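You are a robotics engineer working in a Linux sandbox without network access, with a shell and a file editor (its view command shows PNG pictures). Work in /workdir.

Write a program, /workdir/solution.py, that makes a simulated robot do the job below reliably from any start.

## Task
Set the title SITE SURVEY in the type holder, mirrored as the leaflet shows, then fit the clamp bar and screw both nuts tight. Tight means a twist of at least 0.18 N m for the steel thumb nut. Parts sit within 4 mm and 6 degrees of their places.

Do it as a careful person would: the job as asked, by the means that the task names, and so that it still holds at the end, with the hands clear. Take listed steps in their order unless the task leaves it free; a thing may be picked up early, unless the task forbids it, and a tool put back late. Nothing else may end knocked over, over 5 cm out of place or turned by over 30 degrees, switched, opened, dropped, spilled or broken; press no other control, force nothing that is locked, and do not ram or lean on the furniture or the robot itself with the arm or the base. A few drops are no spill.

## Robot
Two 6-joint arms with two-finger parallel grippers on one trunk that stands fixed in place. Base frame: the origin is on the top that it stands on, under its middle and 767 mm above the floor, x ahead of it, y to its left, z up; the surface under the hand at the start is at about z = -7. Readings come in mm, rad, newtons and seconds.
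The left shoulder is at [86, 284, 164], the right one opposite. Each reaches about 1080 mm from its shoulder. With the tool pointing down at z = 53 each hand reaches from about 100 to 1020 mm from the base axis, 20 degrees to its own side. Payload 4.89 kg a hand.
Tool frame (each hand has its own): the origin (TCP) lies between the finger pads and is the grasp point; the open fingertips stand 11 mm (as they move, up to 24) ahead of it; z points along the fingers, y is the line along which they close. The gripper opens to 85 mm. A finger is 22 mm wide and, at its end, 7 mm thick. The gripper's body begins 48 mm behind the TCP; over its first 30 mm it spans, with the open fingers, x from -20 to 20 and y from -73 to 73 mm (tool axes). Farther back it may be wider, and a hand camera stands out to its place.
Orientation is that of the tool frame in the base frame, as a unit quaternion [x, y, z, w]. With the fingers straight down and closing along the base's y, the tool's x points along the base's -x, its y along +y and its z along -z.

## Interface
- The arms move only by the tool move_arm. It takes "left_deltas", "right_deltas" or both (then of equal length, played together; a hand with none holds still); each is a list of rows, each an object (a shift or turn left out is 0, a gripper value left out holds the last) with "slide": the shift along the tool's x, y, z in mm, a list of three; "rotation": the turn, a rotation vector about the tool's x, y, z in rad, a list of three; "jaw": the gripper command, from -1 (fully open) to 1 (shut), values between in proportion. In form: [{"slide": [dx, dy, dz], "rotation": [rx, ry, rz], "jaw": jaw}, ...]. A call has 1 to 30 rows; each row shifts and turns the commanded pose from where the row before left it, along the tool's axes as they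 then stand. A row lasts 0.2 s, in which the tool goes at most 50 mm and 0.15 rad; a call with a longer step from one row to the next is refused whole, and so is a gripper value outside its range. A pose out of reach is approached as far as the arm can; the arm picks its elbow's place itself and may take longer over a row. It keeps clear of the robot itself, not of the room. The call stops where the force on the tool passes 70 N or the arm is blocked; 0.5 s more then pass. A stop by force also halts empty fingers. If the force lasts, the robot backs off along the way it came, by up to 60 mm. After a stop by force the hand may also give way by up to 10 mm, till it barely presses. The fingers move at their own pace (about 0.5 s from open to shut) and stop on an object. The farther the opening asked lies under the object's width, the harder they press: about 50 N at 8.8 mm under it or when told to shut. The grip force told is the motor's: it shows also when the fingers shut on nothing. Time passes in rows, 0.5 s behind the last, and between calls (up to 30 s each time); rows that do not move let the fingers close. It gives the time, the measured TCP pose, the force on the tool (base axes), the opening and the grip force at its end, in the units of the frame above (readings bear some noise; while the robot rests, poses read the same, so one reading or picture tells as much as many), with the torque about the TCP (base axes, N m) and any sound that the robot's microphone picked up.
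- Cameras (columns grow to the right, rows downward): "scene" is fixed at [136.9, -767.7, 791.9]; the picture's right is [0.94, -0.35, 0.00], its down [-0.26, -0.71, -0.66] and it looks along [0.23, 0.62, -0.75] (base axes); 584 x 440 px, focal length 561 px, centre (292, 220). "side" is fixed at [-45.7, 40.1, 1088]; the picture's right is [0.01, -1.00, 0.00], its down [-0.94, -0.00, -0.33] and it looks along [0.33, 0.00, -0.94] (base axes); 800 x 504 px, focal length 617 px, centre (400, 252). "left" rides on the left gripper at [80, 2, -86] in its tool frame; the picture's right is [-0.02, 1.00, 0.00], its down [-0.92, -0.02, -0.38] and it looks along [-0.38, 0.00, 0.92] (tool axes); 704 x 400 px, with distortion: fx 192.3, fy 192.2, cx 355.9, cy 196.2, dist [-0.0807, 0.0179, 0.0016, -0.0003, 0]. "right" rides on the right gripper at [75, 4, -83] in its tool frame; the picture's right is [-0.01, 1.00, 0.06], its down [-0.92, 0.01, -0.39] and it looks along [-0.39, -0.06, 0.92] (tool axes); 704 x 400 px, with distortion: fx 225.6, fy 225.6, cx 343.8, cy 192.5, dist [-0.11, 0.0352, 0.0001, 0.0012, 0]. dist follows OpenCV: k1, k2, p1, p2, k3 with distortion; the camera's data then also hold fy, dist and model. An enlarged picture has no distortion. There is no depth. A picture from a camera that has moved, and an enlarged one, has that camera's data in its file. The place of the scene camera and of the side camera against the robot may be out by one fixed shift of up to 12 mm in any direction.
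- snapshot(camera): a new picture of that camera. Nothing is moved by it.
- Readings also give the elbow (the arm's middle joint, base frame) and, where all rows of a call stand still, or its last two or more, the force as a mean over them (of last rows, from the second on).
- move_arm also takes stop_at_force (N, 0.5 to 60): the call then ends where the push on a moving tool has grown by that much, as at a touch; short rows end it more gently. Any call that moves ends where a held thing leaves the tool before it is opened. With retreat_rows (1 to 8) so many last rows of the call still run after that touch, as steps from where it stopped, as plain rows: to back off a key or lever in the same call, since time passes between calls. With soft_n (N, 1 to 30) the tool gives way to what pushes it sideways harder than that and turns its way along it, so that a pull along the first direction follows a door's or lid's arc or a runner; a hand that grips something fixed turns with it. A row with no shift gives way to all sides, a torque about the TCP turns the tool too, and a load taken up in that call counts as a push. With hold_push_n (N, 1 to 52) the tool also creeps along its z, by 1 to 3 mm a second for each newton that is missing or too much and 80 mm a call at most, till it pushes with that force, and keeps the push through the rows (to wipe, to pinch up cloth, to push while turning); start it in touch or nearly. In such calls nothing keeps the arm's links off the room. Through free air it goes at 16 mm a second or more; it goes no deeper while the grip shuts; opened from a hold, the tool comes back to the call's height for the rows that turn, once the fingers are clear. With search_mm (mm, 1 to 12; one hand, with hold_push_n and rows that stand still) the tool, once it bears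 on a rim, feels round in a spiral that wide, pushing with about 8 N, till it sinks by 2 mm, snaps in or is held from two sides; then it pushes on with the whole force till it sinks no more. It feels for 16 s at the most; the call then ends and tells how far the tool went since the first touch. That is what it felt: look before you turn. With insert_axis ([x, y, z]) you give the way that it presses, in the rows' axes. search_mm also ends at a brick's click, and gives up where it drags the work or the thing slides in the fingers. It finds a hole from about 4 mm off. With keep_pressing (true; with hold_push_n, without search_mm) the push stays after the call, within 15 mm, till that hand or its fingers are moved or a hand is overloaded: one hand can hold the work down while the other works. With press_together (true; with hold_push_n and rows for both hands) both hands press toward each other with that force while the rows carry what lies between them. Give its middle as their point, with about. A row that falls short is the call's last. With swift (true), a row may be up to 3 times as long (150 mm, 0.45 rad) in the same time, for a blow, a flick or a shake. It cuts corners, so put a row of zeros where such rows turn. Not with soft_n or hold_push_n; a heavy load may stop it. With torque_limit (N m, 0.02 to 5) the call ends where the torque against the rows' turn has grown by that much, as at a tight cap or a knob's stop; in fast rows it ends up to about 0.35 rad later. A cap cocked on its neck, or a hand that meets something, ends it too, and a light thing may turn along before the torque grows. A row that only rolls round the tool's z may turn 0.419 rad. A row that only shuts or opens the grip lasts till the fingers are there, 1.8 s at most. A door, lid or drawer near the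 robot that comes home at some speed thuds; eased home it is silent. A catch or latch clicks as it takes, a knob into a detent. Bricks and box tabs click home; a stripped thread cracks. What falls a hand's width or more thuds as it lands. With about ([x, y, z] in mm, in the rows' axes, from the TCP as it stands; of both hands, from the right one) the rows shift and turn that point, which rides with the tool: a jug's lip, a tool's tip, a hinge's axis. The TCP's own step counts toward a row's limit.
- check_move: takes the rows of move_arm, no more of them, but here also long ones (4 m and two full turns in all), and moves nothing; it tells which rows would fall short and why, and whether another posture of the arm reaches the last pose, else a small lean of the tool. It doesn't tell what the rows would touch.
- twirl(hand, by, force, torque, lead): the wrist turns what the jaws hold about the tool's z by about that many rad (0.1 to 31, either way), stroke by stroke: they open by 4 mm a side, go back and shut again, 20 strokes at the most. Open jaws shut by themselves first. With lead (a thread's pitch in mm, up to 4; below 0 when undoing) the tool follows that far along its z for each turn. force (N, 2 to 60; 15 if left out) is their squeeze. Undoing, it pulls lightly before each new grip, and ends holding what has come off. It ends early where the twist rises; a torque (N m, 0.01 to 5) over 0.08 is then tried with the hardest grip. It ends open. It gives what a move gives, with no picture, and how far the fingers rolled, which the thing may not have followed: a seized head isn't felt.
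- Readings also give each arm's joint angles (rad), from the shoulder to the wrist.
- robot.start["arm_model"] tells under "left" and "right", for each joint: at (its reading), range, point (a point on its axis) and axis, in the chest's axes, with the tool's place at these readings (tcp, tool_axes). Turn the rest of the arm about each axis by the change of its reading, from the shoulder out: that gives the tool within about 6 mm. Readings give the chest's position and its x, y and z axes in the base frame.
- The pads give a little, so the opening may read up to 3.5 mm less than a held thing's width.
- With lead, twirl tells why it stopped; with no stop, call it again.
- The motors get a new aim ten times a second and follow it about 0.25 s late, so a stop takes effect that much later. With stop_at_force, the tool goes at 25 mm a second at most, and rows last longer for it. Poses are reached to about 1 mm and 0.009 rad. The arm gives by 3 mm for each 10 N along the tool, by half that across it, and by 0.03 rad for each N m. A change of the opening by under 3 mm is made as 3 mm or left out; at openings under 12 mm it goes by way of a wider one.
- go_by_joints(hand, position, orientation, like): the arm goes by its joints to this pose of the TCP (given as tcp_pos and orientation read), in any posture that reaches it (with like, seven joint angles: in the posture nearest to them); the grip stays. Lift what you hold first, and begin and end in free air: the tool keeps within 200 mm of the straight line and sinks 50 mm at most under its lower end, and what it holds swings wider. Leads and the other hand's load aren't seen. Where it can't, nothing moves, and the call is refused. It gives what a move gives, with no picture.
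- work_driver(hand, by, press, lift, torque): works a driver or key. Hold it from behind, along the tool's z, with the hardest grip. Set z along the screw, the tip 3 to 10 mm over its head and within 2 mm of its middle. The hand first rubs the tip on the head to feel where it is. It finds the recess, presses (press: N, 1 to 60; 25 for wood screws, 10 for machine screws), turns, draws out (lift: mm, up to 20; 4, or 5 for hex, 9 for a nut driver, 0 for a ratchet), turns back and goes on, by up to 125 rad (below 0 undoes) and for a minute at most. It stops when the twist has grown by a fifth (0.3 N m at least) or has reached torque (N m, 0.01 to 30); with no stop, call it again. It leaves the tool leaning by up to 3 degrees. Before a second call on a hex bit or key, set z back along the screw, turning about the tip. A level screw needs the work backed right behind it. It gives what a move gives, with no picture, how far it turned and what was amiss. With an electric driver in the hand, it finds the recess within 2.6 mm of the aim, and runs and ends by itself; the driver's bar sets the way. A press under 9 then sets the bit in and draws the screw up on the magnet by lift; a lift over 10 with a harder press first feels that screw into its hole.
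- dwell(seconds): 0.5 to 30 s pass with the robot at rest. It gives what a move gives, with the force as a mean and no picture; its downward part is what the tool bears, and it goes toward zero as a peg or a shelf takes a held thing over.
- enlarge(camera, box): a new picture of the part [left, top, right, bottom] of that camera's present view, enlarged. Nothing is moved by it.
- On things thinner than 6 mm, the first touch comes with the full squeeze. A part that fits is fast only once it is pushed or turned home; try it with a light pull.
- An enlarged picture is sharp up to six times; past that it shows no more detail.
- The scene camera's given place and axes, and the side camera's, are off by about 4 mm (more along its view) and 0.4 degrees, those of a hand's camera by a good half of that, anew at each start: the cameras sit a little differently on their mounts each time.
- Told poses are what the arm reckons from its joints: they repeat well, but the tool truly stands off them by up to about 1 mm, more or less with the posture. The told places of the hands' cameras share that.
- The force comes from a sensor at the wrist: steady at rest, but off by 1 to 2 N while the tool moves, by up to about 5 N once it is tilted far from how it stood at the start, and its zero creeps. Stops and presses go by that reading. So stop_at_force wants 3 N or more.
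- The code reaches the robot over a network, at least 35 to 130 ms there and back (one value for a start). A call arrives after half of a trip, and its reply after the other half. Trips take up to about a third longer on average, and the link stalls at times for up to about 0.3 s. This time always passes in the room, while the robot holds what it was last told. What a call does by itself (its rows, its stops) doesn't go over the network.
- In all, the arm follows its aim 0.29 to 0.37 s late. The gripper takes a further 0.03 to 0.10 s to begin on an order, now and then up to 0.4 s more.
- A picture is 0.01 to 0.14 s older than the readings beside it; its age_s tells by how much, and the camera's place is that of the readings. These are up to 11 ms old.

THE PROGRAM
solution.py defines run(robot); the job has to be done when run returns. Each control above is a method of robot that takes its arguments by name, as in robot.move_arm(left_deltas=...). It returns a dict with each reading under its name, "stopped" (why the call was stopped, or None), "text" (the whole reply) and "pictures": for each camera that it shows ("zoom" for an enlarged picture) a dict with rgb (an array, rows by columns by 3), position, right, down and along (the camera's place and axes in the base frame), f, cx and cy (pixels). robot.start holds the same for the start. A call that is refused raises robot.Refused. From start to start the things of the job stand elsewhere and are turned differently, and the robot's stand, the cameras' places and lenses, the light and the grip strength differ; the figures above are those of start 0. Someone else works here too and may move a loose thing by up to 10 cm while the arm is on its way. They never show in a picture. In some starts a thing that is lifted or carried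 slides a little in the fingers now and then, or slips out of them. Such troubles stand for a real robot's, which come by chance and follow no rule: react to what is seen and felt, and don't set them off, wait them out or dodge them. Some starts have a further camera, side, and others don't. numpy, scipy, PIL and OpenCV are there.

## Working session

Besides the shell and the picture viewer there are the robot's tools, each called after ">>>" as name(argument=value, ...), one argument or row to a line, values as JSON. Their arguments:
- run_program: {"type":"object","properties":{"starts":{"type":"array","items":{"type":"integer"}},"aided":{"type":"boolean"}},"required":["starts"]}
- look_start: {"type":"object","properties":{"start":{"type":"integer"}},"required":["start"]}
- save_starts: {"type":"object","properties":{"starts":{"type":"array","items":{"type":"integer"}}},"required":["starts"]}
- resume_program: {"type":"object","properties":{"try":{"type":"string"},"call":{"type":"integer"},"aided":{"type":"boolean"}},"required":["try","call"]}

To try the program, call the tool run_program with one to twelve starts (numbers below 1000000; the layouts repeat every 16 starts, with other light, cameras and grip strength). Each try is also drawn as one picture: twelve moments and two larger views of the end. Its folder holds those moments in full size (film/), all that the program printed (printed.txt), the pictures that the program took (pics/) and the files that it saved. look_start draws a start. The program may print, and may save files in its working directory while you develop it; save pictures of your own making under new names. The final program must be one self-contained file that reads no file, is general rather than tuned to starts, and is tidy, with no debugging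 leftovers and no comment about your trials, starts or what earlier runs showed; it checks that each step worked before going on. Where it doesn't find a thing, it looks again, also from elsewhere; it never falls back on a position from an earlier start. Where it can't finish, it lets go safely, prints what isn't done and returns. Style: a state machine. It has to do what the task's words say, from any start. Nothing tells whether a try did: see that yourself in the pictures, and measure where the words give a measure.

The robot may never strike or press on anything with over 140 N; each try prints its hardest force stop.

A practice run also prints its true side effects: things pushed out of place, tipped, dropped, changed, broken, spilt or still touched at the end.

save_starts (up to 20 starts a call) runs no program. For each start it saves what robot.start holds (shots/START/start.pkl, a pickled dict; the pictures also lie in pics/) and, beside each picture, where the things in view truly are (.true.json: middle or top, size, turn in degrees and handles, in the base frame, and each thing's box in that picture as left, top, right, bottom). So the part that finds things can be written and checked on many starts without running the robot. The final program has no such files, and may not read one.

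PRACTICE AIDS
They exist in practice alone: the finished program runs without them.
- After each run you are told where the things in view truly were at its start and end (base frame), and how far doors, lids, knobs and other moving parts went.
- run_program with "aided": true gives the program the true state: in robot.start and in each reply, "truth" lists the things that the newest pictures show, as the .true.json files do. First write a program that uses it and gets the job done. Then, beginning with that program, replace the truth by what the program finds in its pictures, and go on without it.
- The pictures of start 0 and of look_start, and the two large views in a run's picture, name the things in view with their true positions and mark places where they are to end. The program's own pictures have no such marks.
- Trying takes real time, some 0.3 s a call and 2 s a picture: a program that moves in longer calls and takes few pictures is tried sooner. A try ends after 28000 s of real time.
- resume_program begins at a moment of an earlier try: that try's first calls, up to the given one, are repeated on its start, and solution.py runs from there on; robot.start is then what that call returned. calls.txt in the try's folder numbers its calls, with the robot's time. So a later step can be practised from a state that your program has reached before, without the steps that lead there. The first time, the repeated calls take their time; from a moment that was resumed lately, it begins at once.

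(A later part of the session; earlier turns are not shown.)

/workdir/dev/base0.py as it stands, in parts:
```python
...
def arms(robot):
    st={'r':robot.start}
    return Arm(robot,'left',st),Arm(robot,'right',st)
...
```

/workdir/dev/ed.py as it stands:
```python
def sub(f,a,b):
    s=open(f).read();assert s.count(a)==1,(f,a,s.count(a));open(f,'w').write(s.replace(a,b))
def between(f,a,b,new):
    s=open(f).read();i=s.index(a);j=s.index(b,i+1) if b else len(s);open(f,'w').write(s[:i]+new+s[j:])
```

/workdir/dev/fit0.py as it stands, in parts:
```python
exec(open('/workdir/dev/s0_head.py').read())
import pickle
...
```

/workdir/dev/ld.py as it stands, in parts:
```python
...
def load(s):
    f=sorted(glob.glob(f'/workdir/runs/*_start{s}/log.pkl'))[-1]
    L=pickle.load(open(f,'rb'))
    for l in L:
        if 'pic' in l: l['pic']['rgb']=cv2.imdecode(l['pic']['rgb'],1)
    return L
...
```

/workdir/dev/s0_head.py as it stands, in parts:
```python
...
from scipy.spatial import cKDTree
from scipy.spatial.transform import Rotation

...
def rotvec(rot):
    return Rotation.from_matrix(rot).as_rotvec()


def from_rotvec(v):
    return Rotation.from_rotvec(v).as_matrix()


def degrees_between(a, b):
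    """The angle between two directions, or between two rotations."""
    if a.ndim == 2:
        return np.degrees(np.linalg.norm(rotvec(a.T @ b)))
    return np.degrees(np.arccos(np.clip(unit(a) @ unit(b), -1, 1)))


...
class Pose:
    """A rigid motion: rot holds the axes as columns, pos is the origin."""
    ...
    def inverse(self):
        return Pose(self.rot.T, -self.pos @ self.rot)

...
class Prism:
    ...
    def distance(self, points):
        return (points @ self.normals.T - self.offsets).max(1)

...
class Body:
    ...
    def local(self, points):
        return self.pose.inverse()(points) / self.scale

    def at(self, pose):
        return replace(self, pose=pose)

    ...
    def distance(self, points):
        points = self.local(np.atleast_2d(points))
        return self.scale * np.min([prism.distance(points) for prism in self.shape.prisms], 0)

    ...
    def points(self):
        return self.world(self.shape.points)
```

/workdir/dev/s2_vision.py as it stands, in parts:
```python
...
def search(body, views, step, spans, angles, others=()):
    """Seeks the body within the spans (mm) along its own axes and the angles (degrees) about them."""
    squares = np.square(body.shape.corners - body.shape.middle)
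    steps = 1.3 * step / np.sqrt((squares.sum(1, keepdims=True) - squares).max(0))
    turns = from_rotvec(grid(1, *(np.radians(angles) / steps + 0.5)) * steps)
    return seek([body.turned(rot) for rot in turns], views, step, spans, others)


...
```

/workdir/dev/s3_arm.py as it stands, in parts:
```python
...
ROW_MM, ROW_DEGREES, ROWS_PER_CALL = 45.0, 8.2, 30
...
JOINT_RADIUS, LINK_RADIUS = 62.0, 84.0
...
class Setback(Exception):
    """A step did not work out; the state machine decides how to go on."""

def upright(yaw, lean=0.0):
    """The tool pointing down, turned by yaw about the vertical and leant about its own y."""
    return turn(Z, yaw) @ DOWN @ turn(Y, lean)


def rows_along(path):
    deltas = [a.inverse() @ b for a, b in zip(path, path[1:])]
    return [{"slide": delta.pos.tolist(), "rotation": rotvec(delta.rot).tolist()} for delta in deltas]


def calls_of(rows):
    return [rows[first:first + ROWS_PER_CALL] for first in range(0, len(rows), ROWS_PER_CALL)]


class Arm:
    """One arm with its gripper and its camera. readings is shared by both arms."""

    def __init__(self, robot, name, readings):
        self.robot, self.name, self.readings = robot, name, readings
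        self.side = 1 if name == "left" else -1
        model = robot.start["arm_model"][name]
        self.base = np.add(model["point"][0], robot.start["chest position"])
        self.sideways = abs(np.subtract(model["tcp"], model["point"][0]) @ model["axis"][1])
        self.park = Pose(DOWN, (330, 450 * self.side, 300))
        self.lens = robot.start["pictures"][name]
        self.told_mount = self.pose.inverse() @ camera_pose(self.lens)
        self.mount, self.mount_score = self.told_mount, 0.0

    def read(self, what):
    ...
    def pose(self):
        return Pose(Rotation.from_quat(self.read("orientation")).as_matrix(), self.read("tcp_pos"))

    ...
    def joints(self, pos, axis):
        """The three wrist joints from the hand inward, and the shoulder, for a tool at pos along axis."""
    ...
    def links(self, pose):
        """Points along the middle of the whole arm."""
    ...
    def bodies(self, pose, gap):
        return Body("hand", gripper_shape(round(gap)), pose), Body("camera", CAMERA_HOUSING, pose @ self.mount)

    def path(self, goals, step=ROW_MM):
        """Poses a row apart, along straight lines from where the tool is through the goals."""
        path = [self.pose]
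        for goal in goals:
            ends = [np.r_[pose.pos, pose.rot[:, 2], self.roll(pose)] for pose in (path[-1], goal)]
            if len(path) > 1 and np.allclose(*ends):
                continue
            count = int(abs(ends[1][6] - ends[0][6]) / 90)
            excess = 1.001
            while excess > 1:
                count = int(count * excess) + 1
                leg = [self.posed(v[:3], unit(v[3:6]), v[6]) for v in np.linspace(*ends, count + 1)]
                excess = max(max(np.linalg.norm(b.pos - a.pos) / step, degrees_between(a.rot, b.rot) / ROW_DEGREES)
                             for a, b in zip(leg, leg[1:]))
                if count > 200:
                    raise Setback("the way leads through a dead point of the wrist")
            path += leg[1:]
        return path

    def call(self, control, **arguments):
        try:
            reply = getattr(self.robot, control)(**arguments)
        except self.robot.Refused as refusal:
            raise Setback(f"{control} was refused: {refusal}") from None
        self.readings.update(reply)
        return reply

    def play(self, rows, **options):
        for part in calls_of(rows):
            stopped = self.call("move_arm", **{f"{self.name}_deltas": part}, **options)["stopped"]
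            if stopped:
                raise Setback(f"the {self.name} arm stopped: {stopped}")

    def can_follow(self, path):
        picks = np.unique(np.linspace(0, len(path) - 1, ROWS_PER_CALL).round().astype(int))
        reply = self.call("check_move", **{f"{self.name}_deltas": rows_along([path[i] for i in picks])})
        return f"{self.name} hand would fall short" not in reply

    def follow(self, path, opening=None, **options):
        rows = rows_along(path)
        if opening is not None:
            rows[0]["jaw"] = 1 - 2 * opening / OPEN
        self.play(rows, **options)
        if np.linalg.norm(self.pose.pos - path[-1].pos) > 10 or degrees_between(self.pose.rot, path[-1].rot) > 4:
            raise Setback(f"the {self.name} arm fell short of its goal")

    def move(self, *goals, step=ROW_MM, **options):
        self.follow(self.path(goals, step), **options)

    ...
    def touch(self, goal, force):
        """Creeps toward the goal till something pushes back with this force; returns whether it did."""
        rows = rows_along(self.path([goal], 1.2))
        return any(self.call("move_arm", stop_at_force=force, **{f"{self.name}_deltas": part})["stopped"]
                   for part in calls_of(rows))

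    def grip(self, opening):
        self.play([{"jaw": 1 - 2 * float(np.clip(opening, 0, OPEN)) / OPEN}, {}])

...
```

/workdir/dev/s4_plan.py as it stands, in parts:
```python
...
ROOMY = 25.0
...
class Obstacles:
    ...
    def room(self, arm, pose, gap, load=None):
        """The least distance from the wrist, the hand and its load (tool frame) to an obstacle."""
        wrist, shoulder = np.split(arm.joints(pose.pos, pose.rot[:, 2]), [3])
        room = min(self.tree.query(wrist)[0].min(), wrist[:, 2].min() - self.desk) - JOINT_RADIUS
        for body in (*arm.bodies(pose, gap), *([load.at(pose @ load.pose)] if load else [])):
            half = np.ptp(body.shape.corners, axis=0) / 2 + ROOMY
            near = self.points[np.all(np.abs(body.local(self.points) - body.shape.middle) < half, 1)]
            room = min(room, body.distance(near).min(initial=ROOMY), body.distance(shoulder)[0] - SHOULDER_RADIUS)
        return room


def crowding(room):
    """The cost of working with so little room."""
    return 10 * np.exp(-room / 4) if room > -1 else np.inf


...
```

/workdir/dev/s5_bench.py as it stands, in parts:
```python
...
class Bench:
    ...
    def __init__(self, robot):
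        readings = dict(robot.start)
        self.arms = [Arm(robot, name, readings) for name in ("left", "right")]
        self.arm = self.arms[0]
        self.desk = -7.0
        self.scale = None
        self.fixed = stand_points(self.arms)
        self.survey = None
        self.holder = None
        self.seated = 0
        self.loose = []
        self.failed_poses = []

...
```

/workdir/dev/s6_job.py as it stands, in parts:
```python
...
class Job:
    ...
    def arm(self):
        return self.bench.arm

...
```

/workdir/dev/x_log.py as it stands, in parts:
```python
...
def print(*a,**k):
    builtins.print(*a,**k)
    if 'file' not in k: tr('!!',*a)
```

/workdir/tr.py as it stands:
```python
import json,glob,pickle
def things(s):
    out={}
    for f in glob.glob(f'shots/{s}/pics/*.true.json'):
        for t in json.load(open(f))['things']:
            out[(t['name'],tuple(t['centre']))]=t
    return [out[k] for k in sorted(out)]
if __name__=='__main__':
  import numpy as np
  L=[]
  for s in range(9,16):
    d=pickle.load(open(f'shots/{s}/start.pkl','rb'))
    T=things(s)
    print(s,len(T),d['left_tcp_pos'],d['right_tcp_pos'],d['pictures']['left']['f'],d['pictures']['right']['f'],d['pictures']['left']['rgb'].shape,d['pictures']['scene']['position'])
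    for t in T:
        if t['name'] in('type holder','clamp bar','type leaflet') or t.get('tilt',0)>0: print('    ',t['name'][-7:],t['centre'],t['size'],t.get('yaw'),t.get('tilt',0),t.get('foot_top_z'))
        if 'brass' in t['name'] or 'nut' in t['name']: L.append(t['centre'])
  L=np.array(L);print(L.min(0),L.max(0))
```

```bash
cd /workdir/dev; cat s2b_pieces.py s2c_survey.py; cat t21.py; cat ed.py
```

```text
# ---------------------------------------------------------------- telling the type pieces


@lru_cache(None)
def box_turns():
    """A grid of all the ways that a box can stand, the level ones first."""
    leans = grid(4.0, 44, 44)
    leans = leans[np.argsort(np.linalg.norm(leans, axis=1))][:400]
    leans = from_rotvec(np.radians(at_height(leans, 0)))
    return (leans[:, None] @ np.array([turn(Z, yaw) for yaw in range(0, 90, 2)])).reshape(-1, 3, 3)


def likely_turns(views, middle, count=4):
    """The sets of box axes that explain most of the straight edges near the middle."""
    turns, detector = box_turns().astype(np.float32), cv2.createLineSegmentDetector()
    votes = np.zeros(len(turns))
    for view, channel in itertools.product(views, (0, 2)):
        lines = detector.detect(np.clip(view.smooth[..., channel] * 19 - 55, 0, 255).astype(np.uint8))[0]
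        if lines is None:
            continue
        a, b = lines[:, 0, :2], lines[:, 0, 2:]
        lengths = np.linalg.norm(b - a, axis=1) / view.pixels_per_mm(middle)
        away = np.linalg.norm((a + b) / 2 - view.project(middle), axis=1) / view.pixels_per_mm(middle)
        near = (lengths > 4) & (lengths < 30) & (away < 24)
        if near.any():
            normals = unit(np.cross(view.rays(a[near]), view.rays(b[near]))).astype(np.float32)
            breadth = np.sqrt(1.001 - (unit(middle - view.eye) @ turns) ** 2).astype(np.float32)
            misfit = (np.abs(normals @ turns) / breadth[:, None]).min(2)
            votes += np.exp(-(misfit / 0.04) ** 2) @ lengths[near]
    votes[:45] *= 1.1
    chosen = []
    for _ in range(count):
        chosen.append(box_turns()[votes.argmax()])
        votes[np.abs(chosen[-1].T @ turns).max(2).min(1) > np.cos(np.radians(9))] = -1
    return chosen


def likely_boxes(views, middle, rot, scale, others):
    """For a box with these axes, the best place for each size of piece: (support, size, pose)."""
    half = 27
    side = 2 * half + 1
    frame = Pose(rot, middle)
    voxels = frame(grid(1.0, half, half, half) * scale)
    free = np.ones((side, side, side), np.float32)
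    for other in others:
        free.flat[other.distance(voxels) < 0.5] = 0
    sums, counts = {}, {}
    for view in views:
        pixels, eye = view.project(voxels.reshape(-1, side, 3)), frame.inverse()(view.eye)
        for axis in range(3):
            running = (view.edge_support(pixels, rot[:, axis]).reshape(free.shape) * free).cumsum(axis, np.float32)
            a, b = (axis + 1) % 3, (axis + 2) % 3
            for i, j in itertools.product((0, 1), repeat=2):
                if eye[a] * (2 * i - 1) > 12 or eye[b] * (2 * j - 1) > 12:
                    sums[axis, i, j] = sums.get((axis, i, j), 0) + running
                    counts[axis, i, j] = counts.get((axis, i, j), 0) + 1
    boxes = []
    for narrow, width in itertools.product(range(3), range(10, 22)):
        size = np.full(3, 21)
        size[narrow] = width
        total, length = 0, 0
        for (axis, i, j), running in sums.items():
            for end, sign in ((0, -1), (1, 1)):
                corner = np.roll([end, i, j], axis) * size
                total = total + sign * running[tuple(slice(c, c + side - s) for c, s in zip(corner, size))]
            length += counts[axis, i, j] * size[axis]
        corner = np.array(np.unravel_index(total.argmax(), total.shape))
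        boxes.append((total.max() / length, size, Pose(rot, frame((corner + size / 2 - half) * scale))))
    return boxes


QUARTER_TURNS = Rotation.create_group("O").as_matrix()


@lru_cache(None)
def markings(letter):
    """The bright letter on the face and the small dark ones on two sides.

    Each is given as an image, the points of a somewhat larger patch around it, and its normal.
    """
    if letter == " ":
        return []
    small = glyph(letter, 0.34 * (WIDTHS[letter] - 2.25), 5.3)
    places = [(face_glyph(letter), 0.3, 1, Pose(pos=FACE * Z))]
    places += [(small, 0.12, -1, Pose(turn(Z, yaw)) @ Pose(turn(X, 90), (0, -DEPTH / 2, 15.6))) for yaw in (0, 180)]
    result = []
    for rings, pitch, sign, pose in places:
        half = ((rings[0].max(0) + 0.9) / pitch).astype(int)
        image = np.zeros(2 * half[::-1] + 1, np.uint8)
        cv2.fillPoly(image, [np.int32((ring / pitch + half) * 16) for ring in rings], 255, cv2.LINE_AA, 4)
        x, y = np.meshgrid(*(np.arange(-n, n + 1) * pitch for n in half + int(1.5 / pitch)))
        patch = pose(np.dstack([x, y, 0 * x]))
        result.append((sign * cv2.GaussianBlur(np.float32(image), (0, 0), 0.8), patch, pose.rot[:, 2]))
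    return result


def likeness(piece, views):
    """Above zero where the views show the piece's markings, below zero where they lack them."""
    total = 0.0
    for (image, patch, normal), view in itertools.product(markings(piece.name), views):
        facing = unit(piece.local(view.eye) - patch[0, 0]) @ normal
        if facing > 0.2:
            seen = sample(view.smooth, view.project(piece.world(patch))).sum(2)
            _, match, _, (x, y) = cv2.minMaxLoc(cv2.matchTemplate(seen, image, cv2.TM_CCOEFF_NORMED))
            contrast = seen[y:y + image.shape[0], x:x + image.shape[1]].std()
            total += facing * (match * min(1.0, contrast) - 0.5)
    return total / len(views)


def identify(views, middle, scale, others):
    """The type piece that best explains the views of this place, the others aside."""
    coarse = [view.reduced(middle, 3.5) for view in views]
    turns = likely_turns([view.reduced(middle, 6) for view in views], middle)
    _, size, box = max((found for rot in turns for found in likely_boxes(coarse, middle, rot, scale, others)),
                       key=lambda found: found[0])
    guesses = [Body(letter, piece_shape(letter), box @ Pose(rot, -scale * rot @ piece_shape(letter).middle), scale)
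               for letter, rot in itertools.product(WIDTHS, QUARTER_TURNS)
               if np.abs(np.abs(rot) @ piece_size(letter) - size).max() < 2.5]
    letters = sorted((piece for piece in guesses if piece.name != " "), key=lambda piece: -likeness(piece, views))
    spaces = [piece for piece in guesses if piece.name == " " and piece.up[2] > -0.3]
    pieces = [fit(seek([piece], views, 0.6, (1.3, 1.3, 1.9), others), views, (1.0, 0.7, 0.5, 0.4),
                  (3, 3, 3, 4, 4, 4, 0 if piece.name in TITLE else 0.1), others) for piece in letters[:4] + spaces]
    return levelled(max(pieces, key=lambda piece: piece.score + 2 * likeness(piece, views)))

# ---------------------------------------------------------------- the survey from above

SHEET_WIDTH = 400
CELL = 2.0
CELLS = np.dstack(np.meshgrid(np.arange(0, 800, CELL), np.arange(-720, 720, CELL), indexing="ij"))


def cell_of(points):
    """The column and row of the maps at which the points lie."""
    return ((points[..., :2] - CELLS[0, 0]) / CELL)[..., ::-1]


def within_work(point):
    """Whether the point is on the middle of the desk, where the parts are laid out."""
    return point[0] < 575 and abs(point[1]) < 495


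def blur(image, mm):
    return cv2.GaussianBlur(image, (0, 0), mm / CELL)


def small_blobs(image):
    """By how much each pixel stands out in a patch that is short in every direction."""
    ground = np.full_like(image, -np.inf)
    for end in np.round(circle(0, 0, 17, 16)[:8]).astype(int):
        line = cv2.line(np.zeros((35, 35), np.uint8), (17 - end).tolist(), (17 + end).tolist(), 1)
        ground = np.maximum(ground, cv2.morphologyEx(image, cv2.MORPH_OPEN, line | line[::-1, ::-1]))
    return image - ground


def peaks(image, count, apart):
    """The cells with the highest values, so many mm apart."""
    image, found = image.copy(), []
    for _ in range(count):
        found.append(np.unravel_index(image.argmax(), image.shape))
        cv2.circle(image, [int(i) for i in found[-1][::-1]], int(apart / CELL), -1e9, -1)
    return found


class Survey:
    """Maps of the desk, made from views from high above it.

    brass tells where a small thing is yellower and darker than its surroundings; edges holds
    their strength and twice their heading as a complex number.
    """

    def __init__(self, views, level):
        self.views, self.level = views, level
        self.weight, self.brass, self.clutter = np.zeros((3, *CELLS.shape[:2]))
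        self.edges = np.zeros(CELLS.shape[:2], complex)
        self.open = np.uint8((CELLS[..., 0] < 660) & (np.abs(CELLS[..., 1]) < 600))
        for view in views:
            self.add(view)
        for layer in (self.brass, self.clutter, self.edges):
            layer /= self.weight + 0.05

    def add(self, view):
        rows, columns = view.rgb.shape[:2]
        corners = view.on_level([(0, 0), (columns, 0), (0, rows), (columns, rows)], self.level)
        corners = np.maximum((corners[:, :2] - CELLS[0, 0]) / CELL, 0).astype(int)
        window = tuple(map(slice, corners.min(0), corners.max(0)))
        shape = CELLS[window].shape[:2]
        points = at_height(CELLS[window].reshape(-1, 2), self.level)
        shown = view.shows(points).reshape(shape)
        points = points.reshape(*shape, 3)
        view = view.reduced(points.mean((0, 1)), 1.5 / CELL)
        colour = np.log(sample(view.rgb, view.project(points)).astype(np.float32) + 12)
        inside = cv2.distanceTransform(np.pad(shown, 1).astype(np.uint8), cv2.DIST_L2, 3)[1:-1, 1:-1]
        weight = np.clip((inside - 2) / 8, 0, 1) * np.exp(-((points[..., 1] - view.eye[1]) / 110) ** 2)

        yellow = small_blobs(colour[..., :2].mean(2) - colour[..., 2])
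        dark = small_blobs(-colour[..., 2])
        slope = cv2.Sobel(colour, -1, 0, 1, scale=0.25) + 1j * cv2.Sobel(colour, -1, 1, 0, scale=0.25)
        energy = (np.abs(slope) ** 2).sum(2)
        self.weight[window] += weight
        self.brass[window] += weight * np.clip(1.5 * (yellow + dark) - 0.5, 0, 1)
        self.clutter[window] += weight * energy / (energy + 0.1)
        self.edges[window] -= weight * (slope ** 2).sum(2) / (energy + 0.03)

    def rule_out(self, points, radius):
        """Takes the desk within the radius of the points out of all further searches."""
        for cell in np.unique(np.round(cell_of(points)).astype(int), axis=0):
            cv2.circle(self.open, cell.tolist(), int(radius / CELL), 0, -1)

    def views_of(self, points):
        """The views that look down on the points most steeply."""
        views = [view for view in self.views if view.shows(points).mean() > 0.25]
        return sorted(views, key=lambda view: abs(view.eye[1] - points[:, 1].mean()))[:4]

    def brass_spots(self, least):
        """The likely places of type pieces, the likeliest first."""
        strength = blur(self.brass * self.open, 6)
        return [np.r_[CELLS[cell], self.level] for cell in peaks(strength, 24, 22) if strength[cell] > least]

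    def has_brass(self, spot):
        """Whether the spot is still worth a look."""
        return sample(blur(self.brass * self.open, 6), cell_of(spot[None, None]))[0, 0] > 0.11

    def matches(self, body, yaws, count):
        """The body at the level poses where its outline from above matches the edges best."""
        shape, seen = body.shape, body.shape.seen_from(np.array([1.0, 1.0, 1e4]))
        spectrum = np.fft.fft2(blur(self.edges.real, 1.5) + 1j * blur(self.edges.imag, 1.5))
        best, best_yaw = np.zeros((2, *spectrum.shape))
        for yaw in yaws:
            points, tangents = (v[seen] @ turn(Z, yaw).T[:, :2] for v in (shape.points, shape.tangents))
            pattern = np.zeros_like(spectrum)
            pattern[tuple(np.round(points * body.scale / CELL).astype(int).T)] = (tangents @ (1, 1j)) ** 2
            score = np.fft.ifft2(spectrum * np.fft.fft2(pattern).conj()).real / np.abs(pattern).sum()
            best_yaw[score > best], best = yaw, np.maximum(best, score)
        return [body.at(Pose(turn(Z, best_yaw[cell]), np.r_[CELLS[cell], body.pose.pos[2]]))
                for cell in peaks(best * self.open, count, 18)]

    @cached_property
    def clutter_near(self):
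        unseen = np.float32(self.weight < 0.2)
        return cv2.dilate(blur(np.float32(self.clutter), 3) + unseen, np.ones((21, 21)))

    def untidiness(self, points):
        """From 0 to 1, how much there is on the desk around each of a two-dimensional array of points."""
        return sample(self.clutter_near, cell_of(points))


def stereo_points(first, second, level):
    """The corners in the first view, placed in space by finding them again in the second."""
    grey, other = (view.smooth.sum(2) for view in (first, second))
    corners = cv2.goodFeaturesToTrack(grey, 400, 0.003, 5)
    if corners is None:
        return np.zeros((0, 3))
    depths = (first.eye[2] - level + 25) / np.linspace(1, 2.4, 220)
    rays = first.rays(corners[:, 0])
    points = first.eye - (rays / rays[:, 2:])[:, None] * depths[:, None]
    pixels = second.project(points).astype(np.float32)
    patches = [np.array([sample(image, at + offset) for offset in np.float32(grid(1.5, 4.5, 4.5))])
               for image, at in ((grey, corners), (other, pixels))]
    a, b = (patch - patch.mean(0) for patch in patches)
    likeness = (a * b).mean(0) / np.sqrt((a.var(0) + 0.1) * (b.var(0) + 0.1))
    best = likeness.argmax(1)
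    rival = np.where(np.abs(np.arange(len(depths)) - best[:, None]) > 6, likeness, 0).max(1)
    lowest_shown = second.shows(points[:, 0])
    sure = lowest_shown & (likeness.max(1) > np.maximum(0.8, rival + 0.08))
    return points[sure, best[sure]]


def dense(points, radius, count):
    """The points that have so many others near them."""
    return points[cKDTree(points).query_ball_point(points, radius, return_length=True) > count]


def upright_sheet(points, level):
    """A grid of points over a standing sheet, if many of the points lie on one."""
    best = np.zeros(len(points), bool)
    for a, b, c in np.random.default_rng(0).choice(points, (300, 3)):
        normal = unit(np.cross(b - a, c - a))
        on_it = np.abs((points - a) @ normal) < 4
        if 0.1 < abs(normal[2]) < 0.75 and on_it.sum() > best.sum():
            best = on_it
    if best.sum() < 30:
        return points[:0]
    middle = points[best].mean(0)
    normal = np.linalg.svd(points[best] - middle, full_matrices=False)[2][2]
    along = unit(np.cross(normal, Z))
    along *= np.sign(along[0])
    up = np.cross(along, normal)
    spread = (points[best] - middle) @ along
    far_end = max(spread.max(), spread.min() + SHEET_WIDTH)
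    return np.array([middle + along * a + up * (z - middle[2]) / up[2]
                     for a in np.arange(spread.min() - 18, far_end + 24, 12)
                     for z in np.arange(level - 15, level + 300, 12)])


def tall_things(views, level):
    """Points on whatever stands higher than the parts, and under them down to the desk."""
    points = np.vstack([stereo_points(a, b, level) for a, b in zip(views, views[2:])
                        if np.linalg.norm(a.eye - b.eye) < 120])
    points = dense(points[points[:, 2] > level + 38], 30, 5)
    if not len(points):
        return points
    sheet = upright_sheet(points, level)
    if len(sheet):
        points = points[cKDTree(sheet).query(points)[0] > 12]
    columns = [(x, y, z) for x, y, top in points for z in np.arange(level, top + 30, 12)]
    return np.vstack([sheet, np.unique(np.round(np.reshape(columns, (-1, 3)) / 10), axis=0) * 10])
from fv import *
from scipy.spatial.distance import cdist
class R: Refused=Exception
def rep(s,i,p,gap,txt):
    r=R();r.start=pickle.load(open(f'../shots/{s}/start.pkl','rb'));b=Bench(r);a=b.arms[i];o=b.arms[1-i];L=o.links(o.park)
    if callable(p): p=p(a)
    W=a.joints(p.pos,p.rot[:,2])[:3];D=cdist(W,L)
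    print(txt,'wrist',D.min(1).round(),D.argmin(1),'bodies',[(round(float(x.distance(L).min())),int(x.distance(L).argmin())) for x in a.bodies(p,gap)])
t=view('017_start13',275).tool
rep(13,1,t,21,'ok hover');rep(13,1,t.shifted(-25*Z),21,'limit')
t=view('017_start2',202).tool;rep(2,1,t,21,'ok')
rep(26,0,lambda a:a.posed(np.array([196,-223,78.]),-Z,-43),35,'short6')
rep(26,0,lambda a:a.posed(np.array([196,-223,78.]),-Z,138),35,'short22+')
# smallest values among poses that were reached
for s in (2,6,8,9,12,13,15,26):
    r=R();r.start=pickle.load(open(f'../shots/{s}/start.pkl','rb'));b=Bench(r);m=[]
    for f in glob.glob(f'../runs/017_start{s}/v/[0-9]*.pkl'):
        l=pickle.load(open(f,'rb'));i=l['arm']=='right';a=b.arms[i];o=b.arms[1-i];L=o.links(o.park);p=Pose(*l['tool']);J=a.joints(p.pos,p.rot[:,2])
        m.append([*cdist(J[:3],L).min(1),*[x.distance(L).min() for x in a.bodies(p,l['gap'])],*[x.distance(J[3])[0] for x in a.bodies(p,l['gap'])]])
    print(s,np.min(m,0).round())
def sub(f,a,b):
    s=open(f).read();assert s.count(a)==1,(f,a,s.count(a));open(f,'w').write(s.replace(a,b))
def between(f,a,b,new):
    s=open(f).read();i=s.index(a);j=s.index(b,i+1) if b else len(s);open(f,'w').write(s[:i]+new+s[j:])
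```

```bash
cd /workdir/dev; sed -i 's/if callable(p): p=p(a)/if not isinstance(p,Pose): p=p(a)/' t21.py; sed -i 's/SHOULDER_RADIUS/LINK_RADIUS/' s4_plan.py; cat fv.py | head -30; cat build.sh; timeout 500 python3 t21.py
```

```text
"""viewer: python3 fv.py run K [K..]  (fits)   or  vN (views)"""
from lib import *
import sys
def rundir(r): return sorted(glob.glob(f'/workdir/runs/{r}*'))[0] if '_' not in r else f'/workdir/runs/{r}'
def view(r,n):
    l=pickle.load(open(f'{rundir(r)}/v/{n}.pkl','rb'));l['pic']['rgb']=cv2.imdecode(l['pic']['rgb'],1);v=mk(l);v.n=n;return v
def unpack(p):
    if p is None: return None
    name,n,rot,pos,sc,score=p
    if name=='holder': sh=holder_with_row(n-len(HOLDER.prisms)) if n>len(HOLDER.prisms) else HOLDER
    elif name=='unknown': sh=piece_shape('E')
    else: sh=shape_of(name)
    return Body(name,sh,Pose(rot,pos),sc,score)
def getfit(r,K):
    kind,res,guess,ids,args,others=pickle.load(open(f'{rundir(r)}/v/fit{K}.pkl','rb'))
    return kind,unpack(res),unpack(guess),[view(r,i) for i in ids],args,[unpack(o) for o in others]
def crop(v,bs,others,size=420,half=None,dots=True):
    b=bs[0];P=v.project(b.corners);c=np.clip((P.min(0)+P.max(0))/2,0,v.rgb.shape[1::-1]);h=np.ptp(P,axis=0).max()*.75
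    if half: h=half*v.pixels_per_mm(b.middle)
    if h>v.rgb.shape[0]*.7:
        return draw(v,bs if dots else [],others,k=size/v.rgb.shape[0])
    k=size/2/h;im=draw(v,bs if dots else [],others,k=k)
    return cv2.getRectSubPix(im,(size,size),tuple(float(x) for x in (c+.5)*k-.5))
def pe(p): return np.r_[p.pos,np.degrees(rotvec(p.rot))].round(2)
if __name__=='__main__':
    r=sys.argv[1];ims=[];cols=3;size=420;raw=False
    for a in sys.argv[2:]:
        if a[0]=='c': cols=int(a[1:]);continue
        if a[0]=='s': size=int(a[1:]);continue
        if a=='raw': raw=True;continue
#!/bin/bash
cd /workdir/dev; cat s[0-9]*_*.py "$@" > ../solution.py
ok hover wrist [147. 176. 303.] [11 13 12] bodies [(71, 9), (160, 12)]
limit wrist [147. 176. 300.] [ 9 12 12] bodies [(86, 9), (171, 12)]
ok wrist [181. 216. 340.] [12 14 13] bodies [(112, 12), (196, 9)]
short6 wrist [138. 157. 282.] [13 14 13] bodies [(40, 11), (112, 9)]
short22+ wrist [138. 157. 282.] [13 14 13] bodies [(43, 12), (13, 9)]
2 [147. 194. 308.  54.  80. 131. 103.]
6 [289. 317. 443. 163. 205. 102. 100.]
8 [261. 296. 420. 141. 186. 108. 111.]
9 [292. 323. 450. 172. 156.  99. 102.]
12 [200. 235. 358.  88.  91.  97. 109.]
13 [147. 176. 303.  71. 147. 101. 120.]
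15 [210. 247. 367. 105. 147. 109. 109.]
26 [206. 220. 348.  81. 150. 107. 102.]
```

```bash
cd /workdir/dev; cat > e1.py <<'EOF'
from ed import *
f='s3_arm.py'
sub(f,'''    """One arm with its gripper and its camera. readings is shared by both arms."""
''','''    """One arm with its gripper and its camera.

    readings is shared by both arms. aim is the pose that the motors are told to hold, and
    neighbour holds points along the other arm as it is parked.
    """
''')
sub(f,'''        self.lens = robot.start''','''        self.aim, self.neighbour = self.pose, None
        self.lens = robot.start''')
sub(f,'''        """Poses a row apart, along straight lines from where the tool is through the goals."""
        path = [self.pose]''','''        """Poses a row apart, along straight lines from the present aim through the goals."""
        path = [self.aim]''')
sub(f,'''        self.readings.update(reply)
        return reply''','''        self.readings.update(reply)
        if reply.get("stopped") or control == "twirl" or "hold_push_n" in arguments:
            self.aim = self.pose
        return reply''')
between(f,'    def play(self','    def can_follow','''    def play(self, rows, **options):
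        for first in range(0, len(rows), ROWS_PER_CALL):
            reply = self.call("move_arm", **{f"{self.name}_deltas": rows[first:first + ROWS_PER_CALL]}, **options)
            if reply["stopped"]:
                raise Contact(f"the {self.name} arm stopped: {reply['stopped']}")

''')
between(f,'        if np.linalg.norm(self.pose.pos - path[-1].pos) > 10','    def move(','''        miss = path[-1].inverse() @ self.pose
        share = np.clip(max(np.linalg.norm(miss.pos), degrees_between(miss.rot, np.eye(3))) / 2.5, 0.3, 1)
        self.aim = path[-1] @ Pose(from_rotvec(share * rotvec(miss.rot)), share * miss.pos)
        if np.linalg.norm(miss.pos) > 5 or degrees_between(miss.rot, np.eye(3)) > 4:
            raise Setback(f"the {self.name} arm fell short of its goal")

''')
between(f,'        rows = rows_along(self.path([goal], 1.2))','    def grip(','''        try:
            self.move(goal, step=1.2, stop_at_force=force)
        except Contact:
            return True
        return False

''')
between(f,'def calls_of','class Arm','')
sub(f,'''def upright(''','''class Contact(Setback):
    """A move ended early against something."""


def upright(''')
f='s4_plan.py'
between(f,'        wrist, shoulder = np.split','def crowding','''        wrist, shoulder = np.split(arm.joints(pose.pos, pose.rot[:, 2]), [3])
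        rooms = [self.tree.query(wrist)[0].min() - JOINT_RADIUS, wrist[:, 2].min() - self.desk - JOINT_RADIUS,
                 cdist(wrist, arm.neighbour).min() - LINK_RADIUS - JOINT_RADIUS]
        for body in (*arm.bodies(pose, gap), *([load.at(pose @ load.pose)] if load else [])):
            half = np.ptp(body.shape.corners, axis=0) / 2 + ROOMY
            near = self.points[np.all(np.abs(body.local(self.points) - body.shape.middle) < half, 1)]
            rooms += [body.distance(near).min(initial=ROOMY), body.distance(shoulder)[0] - LINK_RADIUS,
                      body.distance(arm.neighbour).min() - JOINT_RADIUS]
        return min(rooms)


''')
sub('s0_head.py','from scipy.spatial.transform','from scipy.spatial.distance import cdist\nfrom scipy.spatial.transform')
sub('s5_bench.py','''        self.arm = self.arms[0]
''','''        for arm, other in itertools.permutations(self.arms):
            arm.neighbour = other.links(other.park)
        self.arm = self.arms[0]
''')
EOF
python3 e1.py; cat lib.py; cat t17.py; grep -h "mv" ../runs/017_start*/trace.txt | python3 -c "
import sys,re,numpy as np
E=[]
for l in sys.stdin:
    m=re.search(r'err \[([^\]]*)\]',l)
    if m: E.append([float(x) for x in m.group(1).split()])
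E=np.array(E);n=np.linalg.norm(E[:,:3],axis=1);print(len(n),np.percentile(n,[50,90,99,99.5]),np.sort(n)[-15:]); n=np.linalg.norm(E[:,3:],axis=1);print(np.percentile(n,[50,90,99,99.5]),np.sort(n)[-10:])"
```

```text
import glob
for _f in sorted(glob.glob('/workdir/dev/s[0-9]*_*.py')): exec(compile(open(_f).read(),_f,'exec'))
from ld import *
wrap=lambda d:(d+180)%360-180
def mk(l,fix=Pose()):
    if 'tool' in l: v=View(l['pic'],Pose(*l['tool']),Pose(*l['mount'])@fix,l['gap'])
    else:
        t=Pose(l['R'],l['p']);v=View(l['pic'],t,t.inverse()@camera_pose(l['pic'])@fix,l['gap'])
    v.l=l;return v
def draw(v,bs,others=(),k=1,crop=None,raw=False):
    im=cv2.resize(v.rgb[:,:,::-1].copy(),None,fx=k,fy=k,interpolation=cv2.INTER_CUBIC if k>=1 else cv2.INTER_AREA)
    for b,col in zip(bs,[(0,255,0),(255,0,255),(255,255,0)]*9):
        idx=b.shape.seen_from(b.local(v.eye));P=b.world(b.shape.points[idx])
        if not raw: P=P[v.shows(P,others)]
        for u in (v.project(P)+.5)*k-.5: cv2.circle(im,(int(u[0]*16),int(u[1]*16)),12,col,-1,cv2.LINE_AA,4)
    if crop:
        c=(v.project(bs[0].corners.mean(0))*k);im=cv2.getRectSubPix(im,(crop,crop),(float(c[0]),float(c[1])))
    return im
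def measure(build,d,groups,reaches,slack,names,pri=None):
    """groups: [(body,views)], shared dims d"""
    d=np.array(d,float)
    for reach in reaches:
        sh=build(d);D=np.array([(build(d+1e-5*e).points-sh.points)/1e-5 for e in np.eye(len(d))])
        Js,rs=[],[];n=len(groups)
        for g,(b,V) in enumerate(groups):
            b.shape=sh
            for v in V:
                P,M,_=match_edges(v,b,reach,())
                if not len(P): continue
                loc=b.local(P);idx=np.linalg.norm(loc[:,None]-sh.points,axis=2).argmin(1);m=M@b.pose.rot
                O=np.zeros((len(P),6*n));O[:,6*g:6*g+6]=np.c_[m,b.scale*np.cross(loc,m)]
                Js.append(np.c_[b.scale*np.einsum('knj,nj->nk',D[:,idx],m),O]);rs.append((M*(P-v.eye)).sum(1))
        J=np.vstack(Js);r=np.concatenate(rs);x=np.zeros(J.shape[1])
        p=np.r_[np.ones(len(d))*.5 if pri is None else pri,np.tile(1/(np.r_[slack[:3],np.radians(slack[3:6])]+1e-7)**2,n)]
        for _ in range(4):
            w=1/(1+((r+J@x)/(.4*reach))**2);x=-np.linalg.solve(J.T@(J*w[:,None])+np.diag(p),J.T@(w*r))
        d+=x[:len(d)]
        for (b,V),c in zip(groups,x[len(d):].reshape(-1,6)): b.pose=b.pose@Pose(from_rotvec(c[3:]),c[:3])
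    for b,V in groups: b.shape=build(d)
    print(dict(zip(names.split(),d.round(2).tolist())),'mad %.3f'%np.median(abs(r)))
    return d
NOHAND=Body('n',Shape([block(0,1,0,1,0,1)],1),Pose(pos=[0,0,-999]))

def dataset(s):
    L=[l for l in load(s) if 'pic' in l];fix={}
    for arm in('left','right'):
        V=[mk(l) for l in L if l['tag']=='fing' and l['arm']==arm and l['gap']>80]
        m,sc=true_mount(V,V[0].l['gap']);fix[arm]=Pose(*V[0].l['mount']).inverse()@m;fix[arm].score=sc
    return [mk(l,fix[l['arm']]) for l in L],fix
def groups(V):
    G={}
    for v in V:
        if 'thing' in v.l: G.setdefault((v.l['tag'],tuple(v.l['thing']['centre']),v.l['arm']),[]).append(v)
    return [(g[0].l['thing'],g) for g in G.values()]
from lib import *
import sys,time,os;os.chdir('..');sys.path.insert(0,'.')
from tr import things
class R: Refused=Exception
for s in eval(sys.argv[1]):
    r=R();r.start=pickle.load(open(f'shots/{s}/start.pkl','rb'));T=things(s);b=Bench(r)
    h=[t for t in T if 'holder' in t['name']][0];sc=h['size'][0]/256;b.desk=h['foot_top_z'][0];b.scale=sc
    b.holder=Body('holder',HOLDER,Pose(turn(Z,h['yaw']),[*h['centre'][:2],b.desk]),sc)
    for t in T:
        n=t['name'];k=n[-1].upper() if 'letter' in n else ' ' if 'space' in n else 'bar' if 'bar' in n else 'nut' if 'nut' in n else None
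        if k is None: continue
        Rr=turn(Z,t.get('yaw',0))@turn(X if k=='bar' else Y,t.get('tilt',0) if k!='bar' or t['tilt']>10 else 0)
        p=Body(k,shape_of(k),Pose(Rr),sc);p.pose.pos=np.r_[t['centre'][:2]-p.middle[:2],max(b.desk,t['foot_top_z'][0])-p.corners[:,2].min()];b.loose.append(p)
    out=[];t0=time.time()
    for i,(k,_) in enumerate(SEATS):
        b.seated=i;P=[p for p in b.loose if p.name==k]
        if not P: continue
        p=P[0]
        try:
            g=b.plan_grasp(p);room=b.obstacles([t for t in b.things() if t is not p]).room(g.arm,g.tool,g.opening)
            if g.rest is not None or room<6: out.append(f"{k}{'' if p.up[2]>.9 else '(lying)'}:{'seat' if g.rest is None else 'shift' if g.rest[2] else 'SHIFT2'} l{degrees_between(g.tool.rot[:,2],-Z):.0f} r{room:.0f}")
            if k=='nut': b.arm=g.arm;b.plan_strokes(b.seat(i).pose.pos+28*Z,130)
        except Setback as e: out.append(f'{k}:FAIL {p.middle.round()} {e}')
        b.loose.remove(p)
    print(s,' '.join(out),'%.0fs'%(time.time()-t0))
3225 [0.73885046 1.36724541 3.00179956 3.64061852] [3.68142635 3.7703846  3.8252843  3.85356977 3.87191167 4.15812458
 4.18789923 4.28079432 4.46318272 4.63141447 4.7644517  4.85112358
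 5.47031078 5.71039403 7.34292857]
[0.28231188 0.48596296 0.6649812  0.71732279] [0.75769387 0.7594735  0.76850504 0.77704569 0.78721026 0.80286985
 0.82631713 0.8605812  0.92135769 1.03445638]
```

```bash
cd /workdir/dev; grep -n "aim\|Contact\|neighbour" s3_arm.py s4_plan.py s5_bench.py s6_job.py; sed -n '/def follow/,/def grip/p' s3_arm.py
```

```text
s3_arm.py:16:class Contact(Setback):
s3_arm.py:33:    readings is shared by both arms. aim is the pose that the motors are told to hold, and
s3_arm.py:34:    neighbour holds points along the other arm as it is parked.
s3_arm.py:44:        self.aim, self.neighbour = self.pose, None
s3_arm.py:100:        """Poses a row apart, along straight lines from the present aim through the goals."""
s3_arm.py:101:        path = [self.aim]
s3_arm.py:125:            self.aim = self.pose
s3_arm.py:132:                raise Contact(f"the {self.name} arm stopped: {reply['stopped']}")
s3_arm.py:146:        self.aim = path[-1] @ Pose(from_rotvec(share * rotvec(miss.rot)), share * miss.pos)
s3_arm.py:166:        except Contact:
s4_plan.py:29:                 cdist(wrist, arm.neighbour).min() - LINK_RADIUS - JOINT_RADIUS]
s4_plan.py:34:                      body.distance(arm.neighbour).min() - JOINT_RADIUS]
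s4_plan.py:84:    A piece is held with the pads' edges just short of the side that meets its neighbour.
s5_bench.py:22:            arm.neighbour = other.links(other.park)
s6_job.py:208:        """Lowers the piece short of the fence and of its neighbour, then slides it up to both."""
    def follow(self, path, opening=None, **options):
        rows = rows_along(path)
        if opening is not None:
            rows[0]["jaw"] = 1 - 2 * opening / OPEN
        self.play(rows, **options)
        miss = path[-1].inverse() @ self.pose
        share = np.clip(max(np.linalg.norm(miss.pos), degrees_between(miss.rot, np.eye(3))) / 2.5, 0.3, 1)
        self.aim = path[-1] @ Pose(from_rotvec(share * rotvec(miss.rot)), share * miss.pos)
        if np.linalg.norm(miss.pos) > 5 or degrees_between(miss.rot, np.eye(3)) > 4:
            raise Setback(f"the {self.name} arm fell short of its goal")

    def move(self, *goals, step=ROW_MM, **options):
        self.follow(self.path(goals, step), **options)

    def settle(self, goal, points, tolerance, tries):
        """Comes in to the goal again until the points (tool frame) land within tolerance across the tool."""
        for _ in range(tries):
            miss = goal.inverse()(self.pose(points)) - points
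            if np.abs(miss[:, :2]).max() < tolerance and np.abs(miss[:, 2]).mean() < 1.0:
                return
            self.move(goal.backed(2.5), goal, stop_at_force=10)
            tolerance *= 1.05

    def touch(self, goal, force):
        """Creeps toward the goal till something pushes back with this force; returns whether it did."""
        try:
            self.move(goal, step=1.2, stop_at_force=force)
        except Contact:
            return True
        return False

    def grip(self, opening):
```

```bash
cd /workdir/dev; for s in 2 6 8 9 12 13 15 26; do echo == $s; grep -m4 -E "leads holder|locate.*'holder'" ../runs/017_start$s/trace.txt | cut -c1-210; done; cd ..; python3 -c "
from tr import things
for s in (2,6,8,9,12,13,15,26):
    h=[t for t in things(s) if 'holder' in t['name']][0];print(s,h['centre'],h['yaw'],round(h['size'][0]/256,3),h['foot_top_z'])"
```

```text
== 2
  32.4   leads holder [(368, -100, 5, 0.96, 0.77), (371, -100, 5, 0.98, 0.76), (367, -100, 11, 0.94, 0.74), (367, -100, 4, 1.0, 0.73)]
  64.9    locate #1 [32, 33, 34, 35] 'holder' at [ 368.4 -101.     8.1] yaw 175.9 up [-0.  0.  1.] sc 0.949 score 0.84 [-0.49  0.92  3.11  0.    0.    0.56]
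 218.5    locate #23 [76] 'holder' at [ 368.5 -101.5    8.1] yaw 175.8 up [-0.  0.  1.] sc 0.949 score 0.81 [-0.17  0.47  0.    0.    0.   -0.08]
 227.9    locate #26 [78] 'holder' at [ 368.4 -101.5    8.1] yaw 176.0 up [-0.  0.  1.] sc 0.949 score 0.89 [ 0.12  0.05 -0.    0.    0.    0.19]
== 6
  35.7   leads holder [(356, 22, 17, 0.96, 0.74), (356, 22, 13, 0.98, 0.74), (357, 22, 9, 1.0, 0.73), (354, 20, -1, 1.02, 0.73)]
  68.2    locate #1 [32, 33, 34, 35] 'holder' at [356.4  21.3  12.6] yaw -179.3 up [0. 0. 1.] sc 0.971 score 0.79 [ 0.14  0.73 -4.69  0.   -0.   -0.12]
 390.4    locate #41 [101] 'holder' at [356.9  21.1  12.6] yaw -179.3 up [0. 0. 1.] sc 0.971 score 0.86 [-0.53  0.19  0.    0.   -0.   -0.04]
 399.7    locate #44 [103] 'holder' at [357.2  22.2  12.6] yaw -179.4 up [0. 0. 1.] sc 0.971 score 0.69 [-0.35 -1.06  0.    0.    0.   -0.08]
== 8
  33.7   leads holder [(317, -25, 5, 1.08, 0.72), (317, -25, 4, 1.1, 0.72), (318, -26, 3, 1.12, 0.7), (316, -24, 7, 1.06, 0.69)]
  67.1    locate #1 [32, 33, 34, 35] 'holder' at [318.2 -24.6   7.7] yaw -46.1 up [-0.  0.  1.] sc 1.083 score 0.72 [ 0.65  1.06  2.28  0.    0.   -0.22]
 252.9    locate #21 [74] 'holder' at [318.1 -24.8   7.7] yaw -46.1 up [-0.  0.  1.] sc 1.083 score 0.68 [ 0.01 -0.21  0.    0.    0.    0.02]
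 263.9    locate #24 [76] 'holder' at [318.5 -25.    7.7] yaw -46.0 up [-0.  0.  1.] sc 1.083 score 0.82 [ 0.49  0.13 -0.    0.    0.    0.07]
== 9
  34.8   leads holder [(332, 60, 2, 1.06, 0.7), (335, 62, 2, 1.08, 0.67), (385, -323, 18, 1.0, 0.65), (382, -324, 15, 1.04, 0.64)]
  67.7    locate #1 [32, 33, 34, 35] 'holder' at [331.6  58.6  11.8] yaw 33.3 up [0. 0. 1.] sc 1.043 score 0.56 [-1.46 -0.82  9.92  0.   -0.    0.26]
 326.0    locate #29 [82] 'holder' at [332.1  59.3  11.8] yaw 33.3 up [0. 0. 1.] sc 1.043 score 0.71 [ 0.78  0.27 -0.    0.    0.    0.03]
 336.7    locate #32 [84] 'holder' at [330.6  59.3  11.8] yaw 32.4 up [0. 0. 1.] sc 1.043 score 0.55 [-1.25  0.82 -0.    0.    0.   -0.89]
== 12
  34.7   leads holder [(195, -382, 0, 0.92, 0.51), (198, -378, 3, 0.94, 0.5), (196, -377, -1, 0.96, 0.49), (191, -390, -2, 0.98, 0.47)]
  71.2    locate #1 [32, 33, 34, 35] 'holder' at [ 200.3 -384.2    7.4] yaw 73.4 up [-0.  0.  1.] sc 0.902 score 0.22 [-0.55 -5.45  7.56  0.    0.   -0.78]
  96.0    locate #2 [36, 37, 38, 39] 'holder' at [ 202.3 -374.9    9.2] yaw 74.7 up [-0. -0.  1.] sc 0.887 score 0.33 [ 4.45 -3.36  6.53 -0.    0.    0.52]
 129.1   leads holder [(199, -380, 6, 0.92, 0.51), (195, -380, -1, 0.94, 0.5), (197, -376, 2, 0.96, 0.48), (193, -383, -2, 0.98, 0.46)]
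== 13
  42.0   leads holder [(387, 31, 1, 1.1, 0.71), (385, 25, 14, 0.98, 0.71), (385, 24, 5, 1.02, 0.71), (384, 24, 0, 1.04, 0.71)]
  76.8    locate #1 [34, 35, 36, 37] 'holder' at [381.9  31.5  -3.1] yaw -119.3 up [-0. -0.  1.] sc 1.103 score 0.40 [ 2.03 -5.1  -4.28 -0.    0.    0.71]
  94.4    locate #2 [38, 39, 40, 41] 'holder' at [383.8  24.7  10.8] yaw -119.5 up [-0.  0.  1.] sc 0.994 score 0.76 [ 0.93 -0.55 -3.88  0.    0.    0.54]
 337.9    locate #33 [94] 'holder' at [383.8  23.9  10.8] yaw -119.6 up [-0.  0.  1.] sc 0.994 score 0.75 [ 0.72  0.35  0.    0.   -0.   -0.13]
== 15
  39.3   leads holder [(399, 60, 19, 0.96, 0.73), (399, 60, 14, 0.98, 0.7), (400, 59, 21, 0.94, 0.7), (401, 61, 6, 1.0, 0.68)]
  72.4    locate #1 [32, 33, 34, 35] 'holder' at [401.8  59.2  12.5] yaw 156.9 up [-0.  0.  1.] sc 0.972 score 0.70 [-2.76  0.01 -6.34  0.    0.    0.09]
 271.5    locate #24 [78] 'holder' at [399.   60.2  12.5] yaw 157.0 up [-0.  0.  1.] sc 0.972 score 0.84 [ 2.92  0.23  0.    0.   -0.    0.1 ]
 282.0    locate #27 [80] 'holder' at [398.7  60.2  12.5] yaw 157.1 up [-0.  0.  1.] sc 0.972 score 0.82 [ 0.33  0.08 -0.    0.   -0.    0.01]
== 26
  35.2   leads holder [(452, 46, 9, 1.0, 0.74), (452, 46, 10, 0.98, 0.74), (454, 45, 0, 1.02, 0.73), (449, 49, 14, 0.94, 0.7)]
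  68.3    locate #1 [32, 33, 34, 35] 'holder' at [451.8  45.8  12.4] yaw -61.3 up [-0.  0.  1.] sc 0.984 score 0.75 [ 0.07 -0.32  3.88  0.    0.   -0.44]
 390.6    locate #47 [108] 'holder' at [450.7  45.6  12.4] yaw -61.1 up [-0.  0.  1.] sc 0.984 score 0.79 [-0.28 -1.04 -0.    0.    0.    0.21]
 400.0    locate #50 [110] 'holder' at [451.4  46.8  12.4] yaw -62.1 up [-0.  0.  1.] sc 0.984 score 0.59 [-0.82  1.15 -0.    0.    0.   -0.97]
2 [369.0, -101.0, 7.0] 176.0 0.949 [-6.0, 21.0]
6 [356.0, 22.0, 11.0] -179.0 0.973 [-2.0, 25.0]
8 [318.0, -25.0, 7.0] -46.0 1.082 [-8.0, 23.0]
9 [333.0, 59.0, 12.0] 33.0 1.023 [-2.0, 27.0]
12 [351.0, 3.0, 12.0] 161.0 0.941 [-2.0, 25.0]
13 [383.0, 25.0, 11.0] -119.0 0.996 [-3.0, 25.0]
15 [400.0, 60.0, 12.0] 157.0 0.988 [-2.0, 26.0]
26 [451.0, 45.0, 11.0] -61.0 0.984 [-3.0, 25.0]
```

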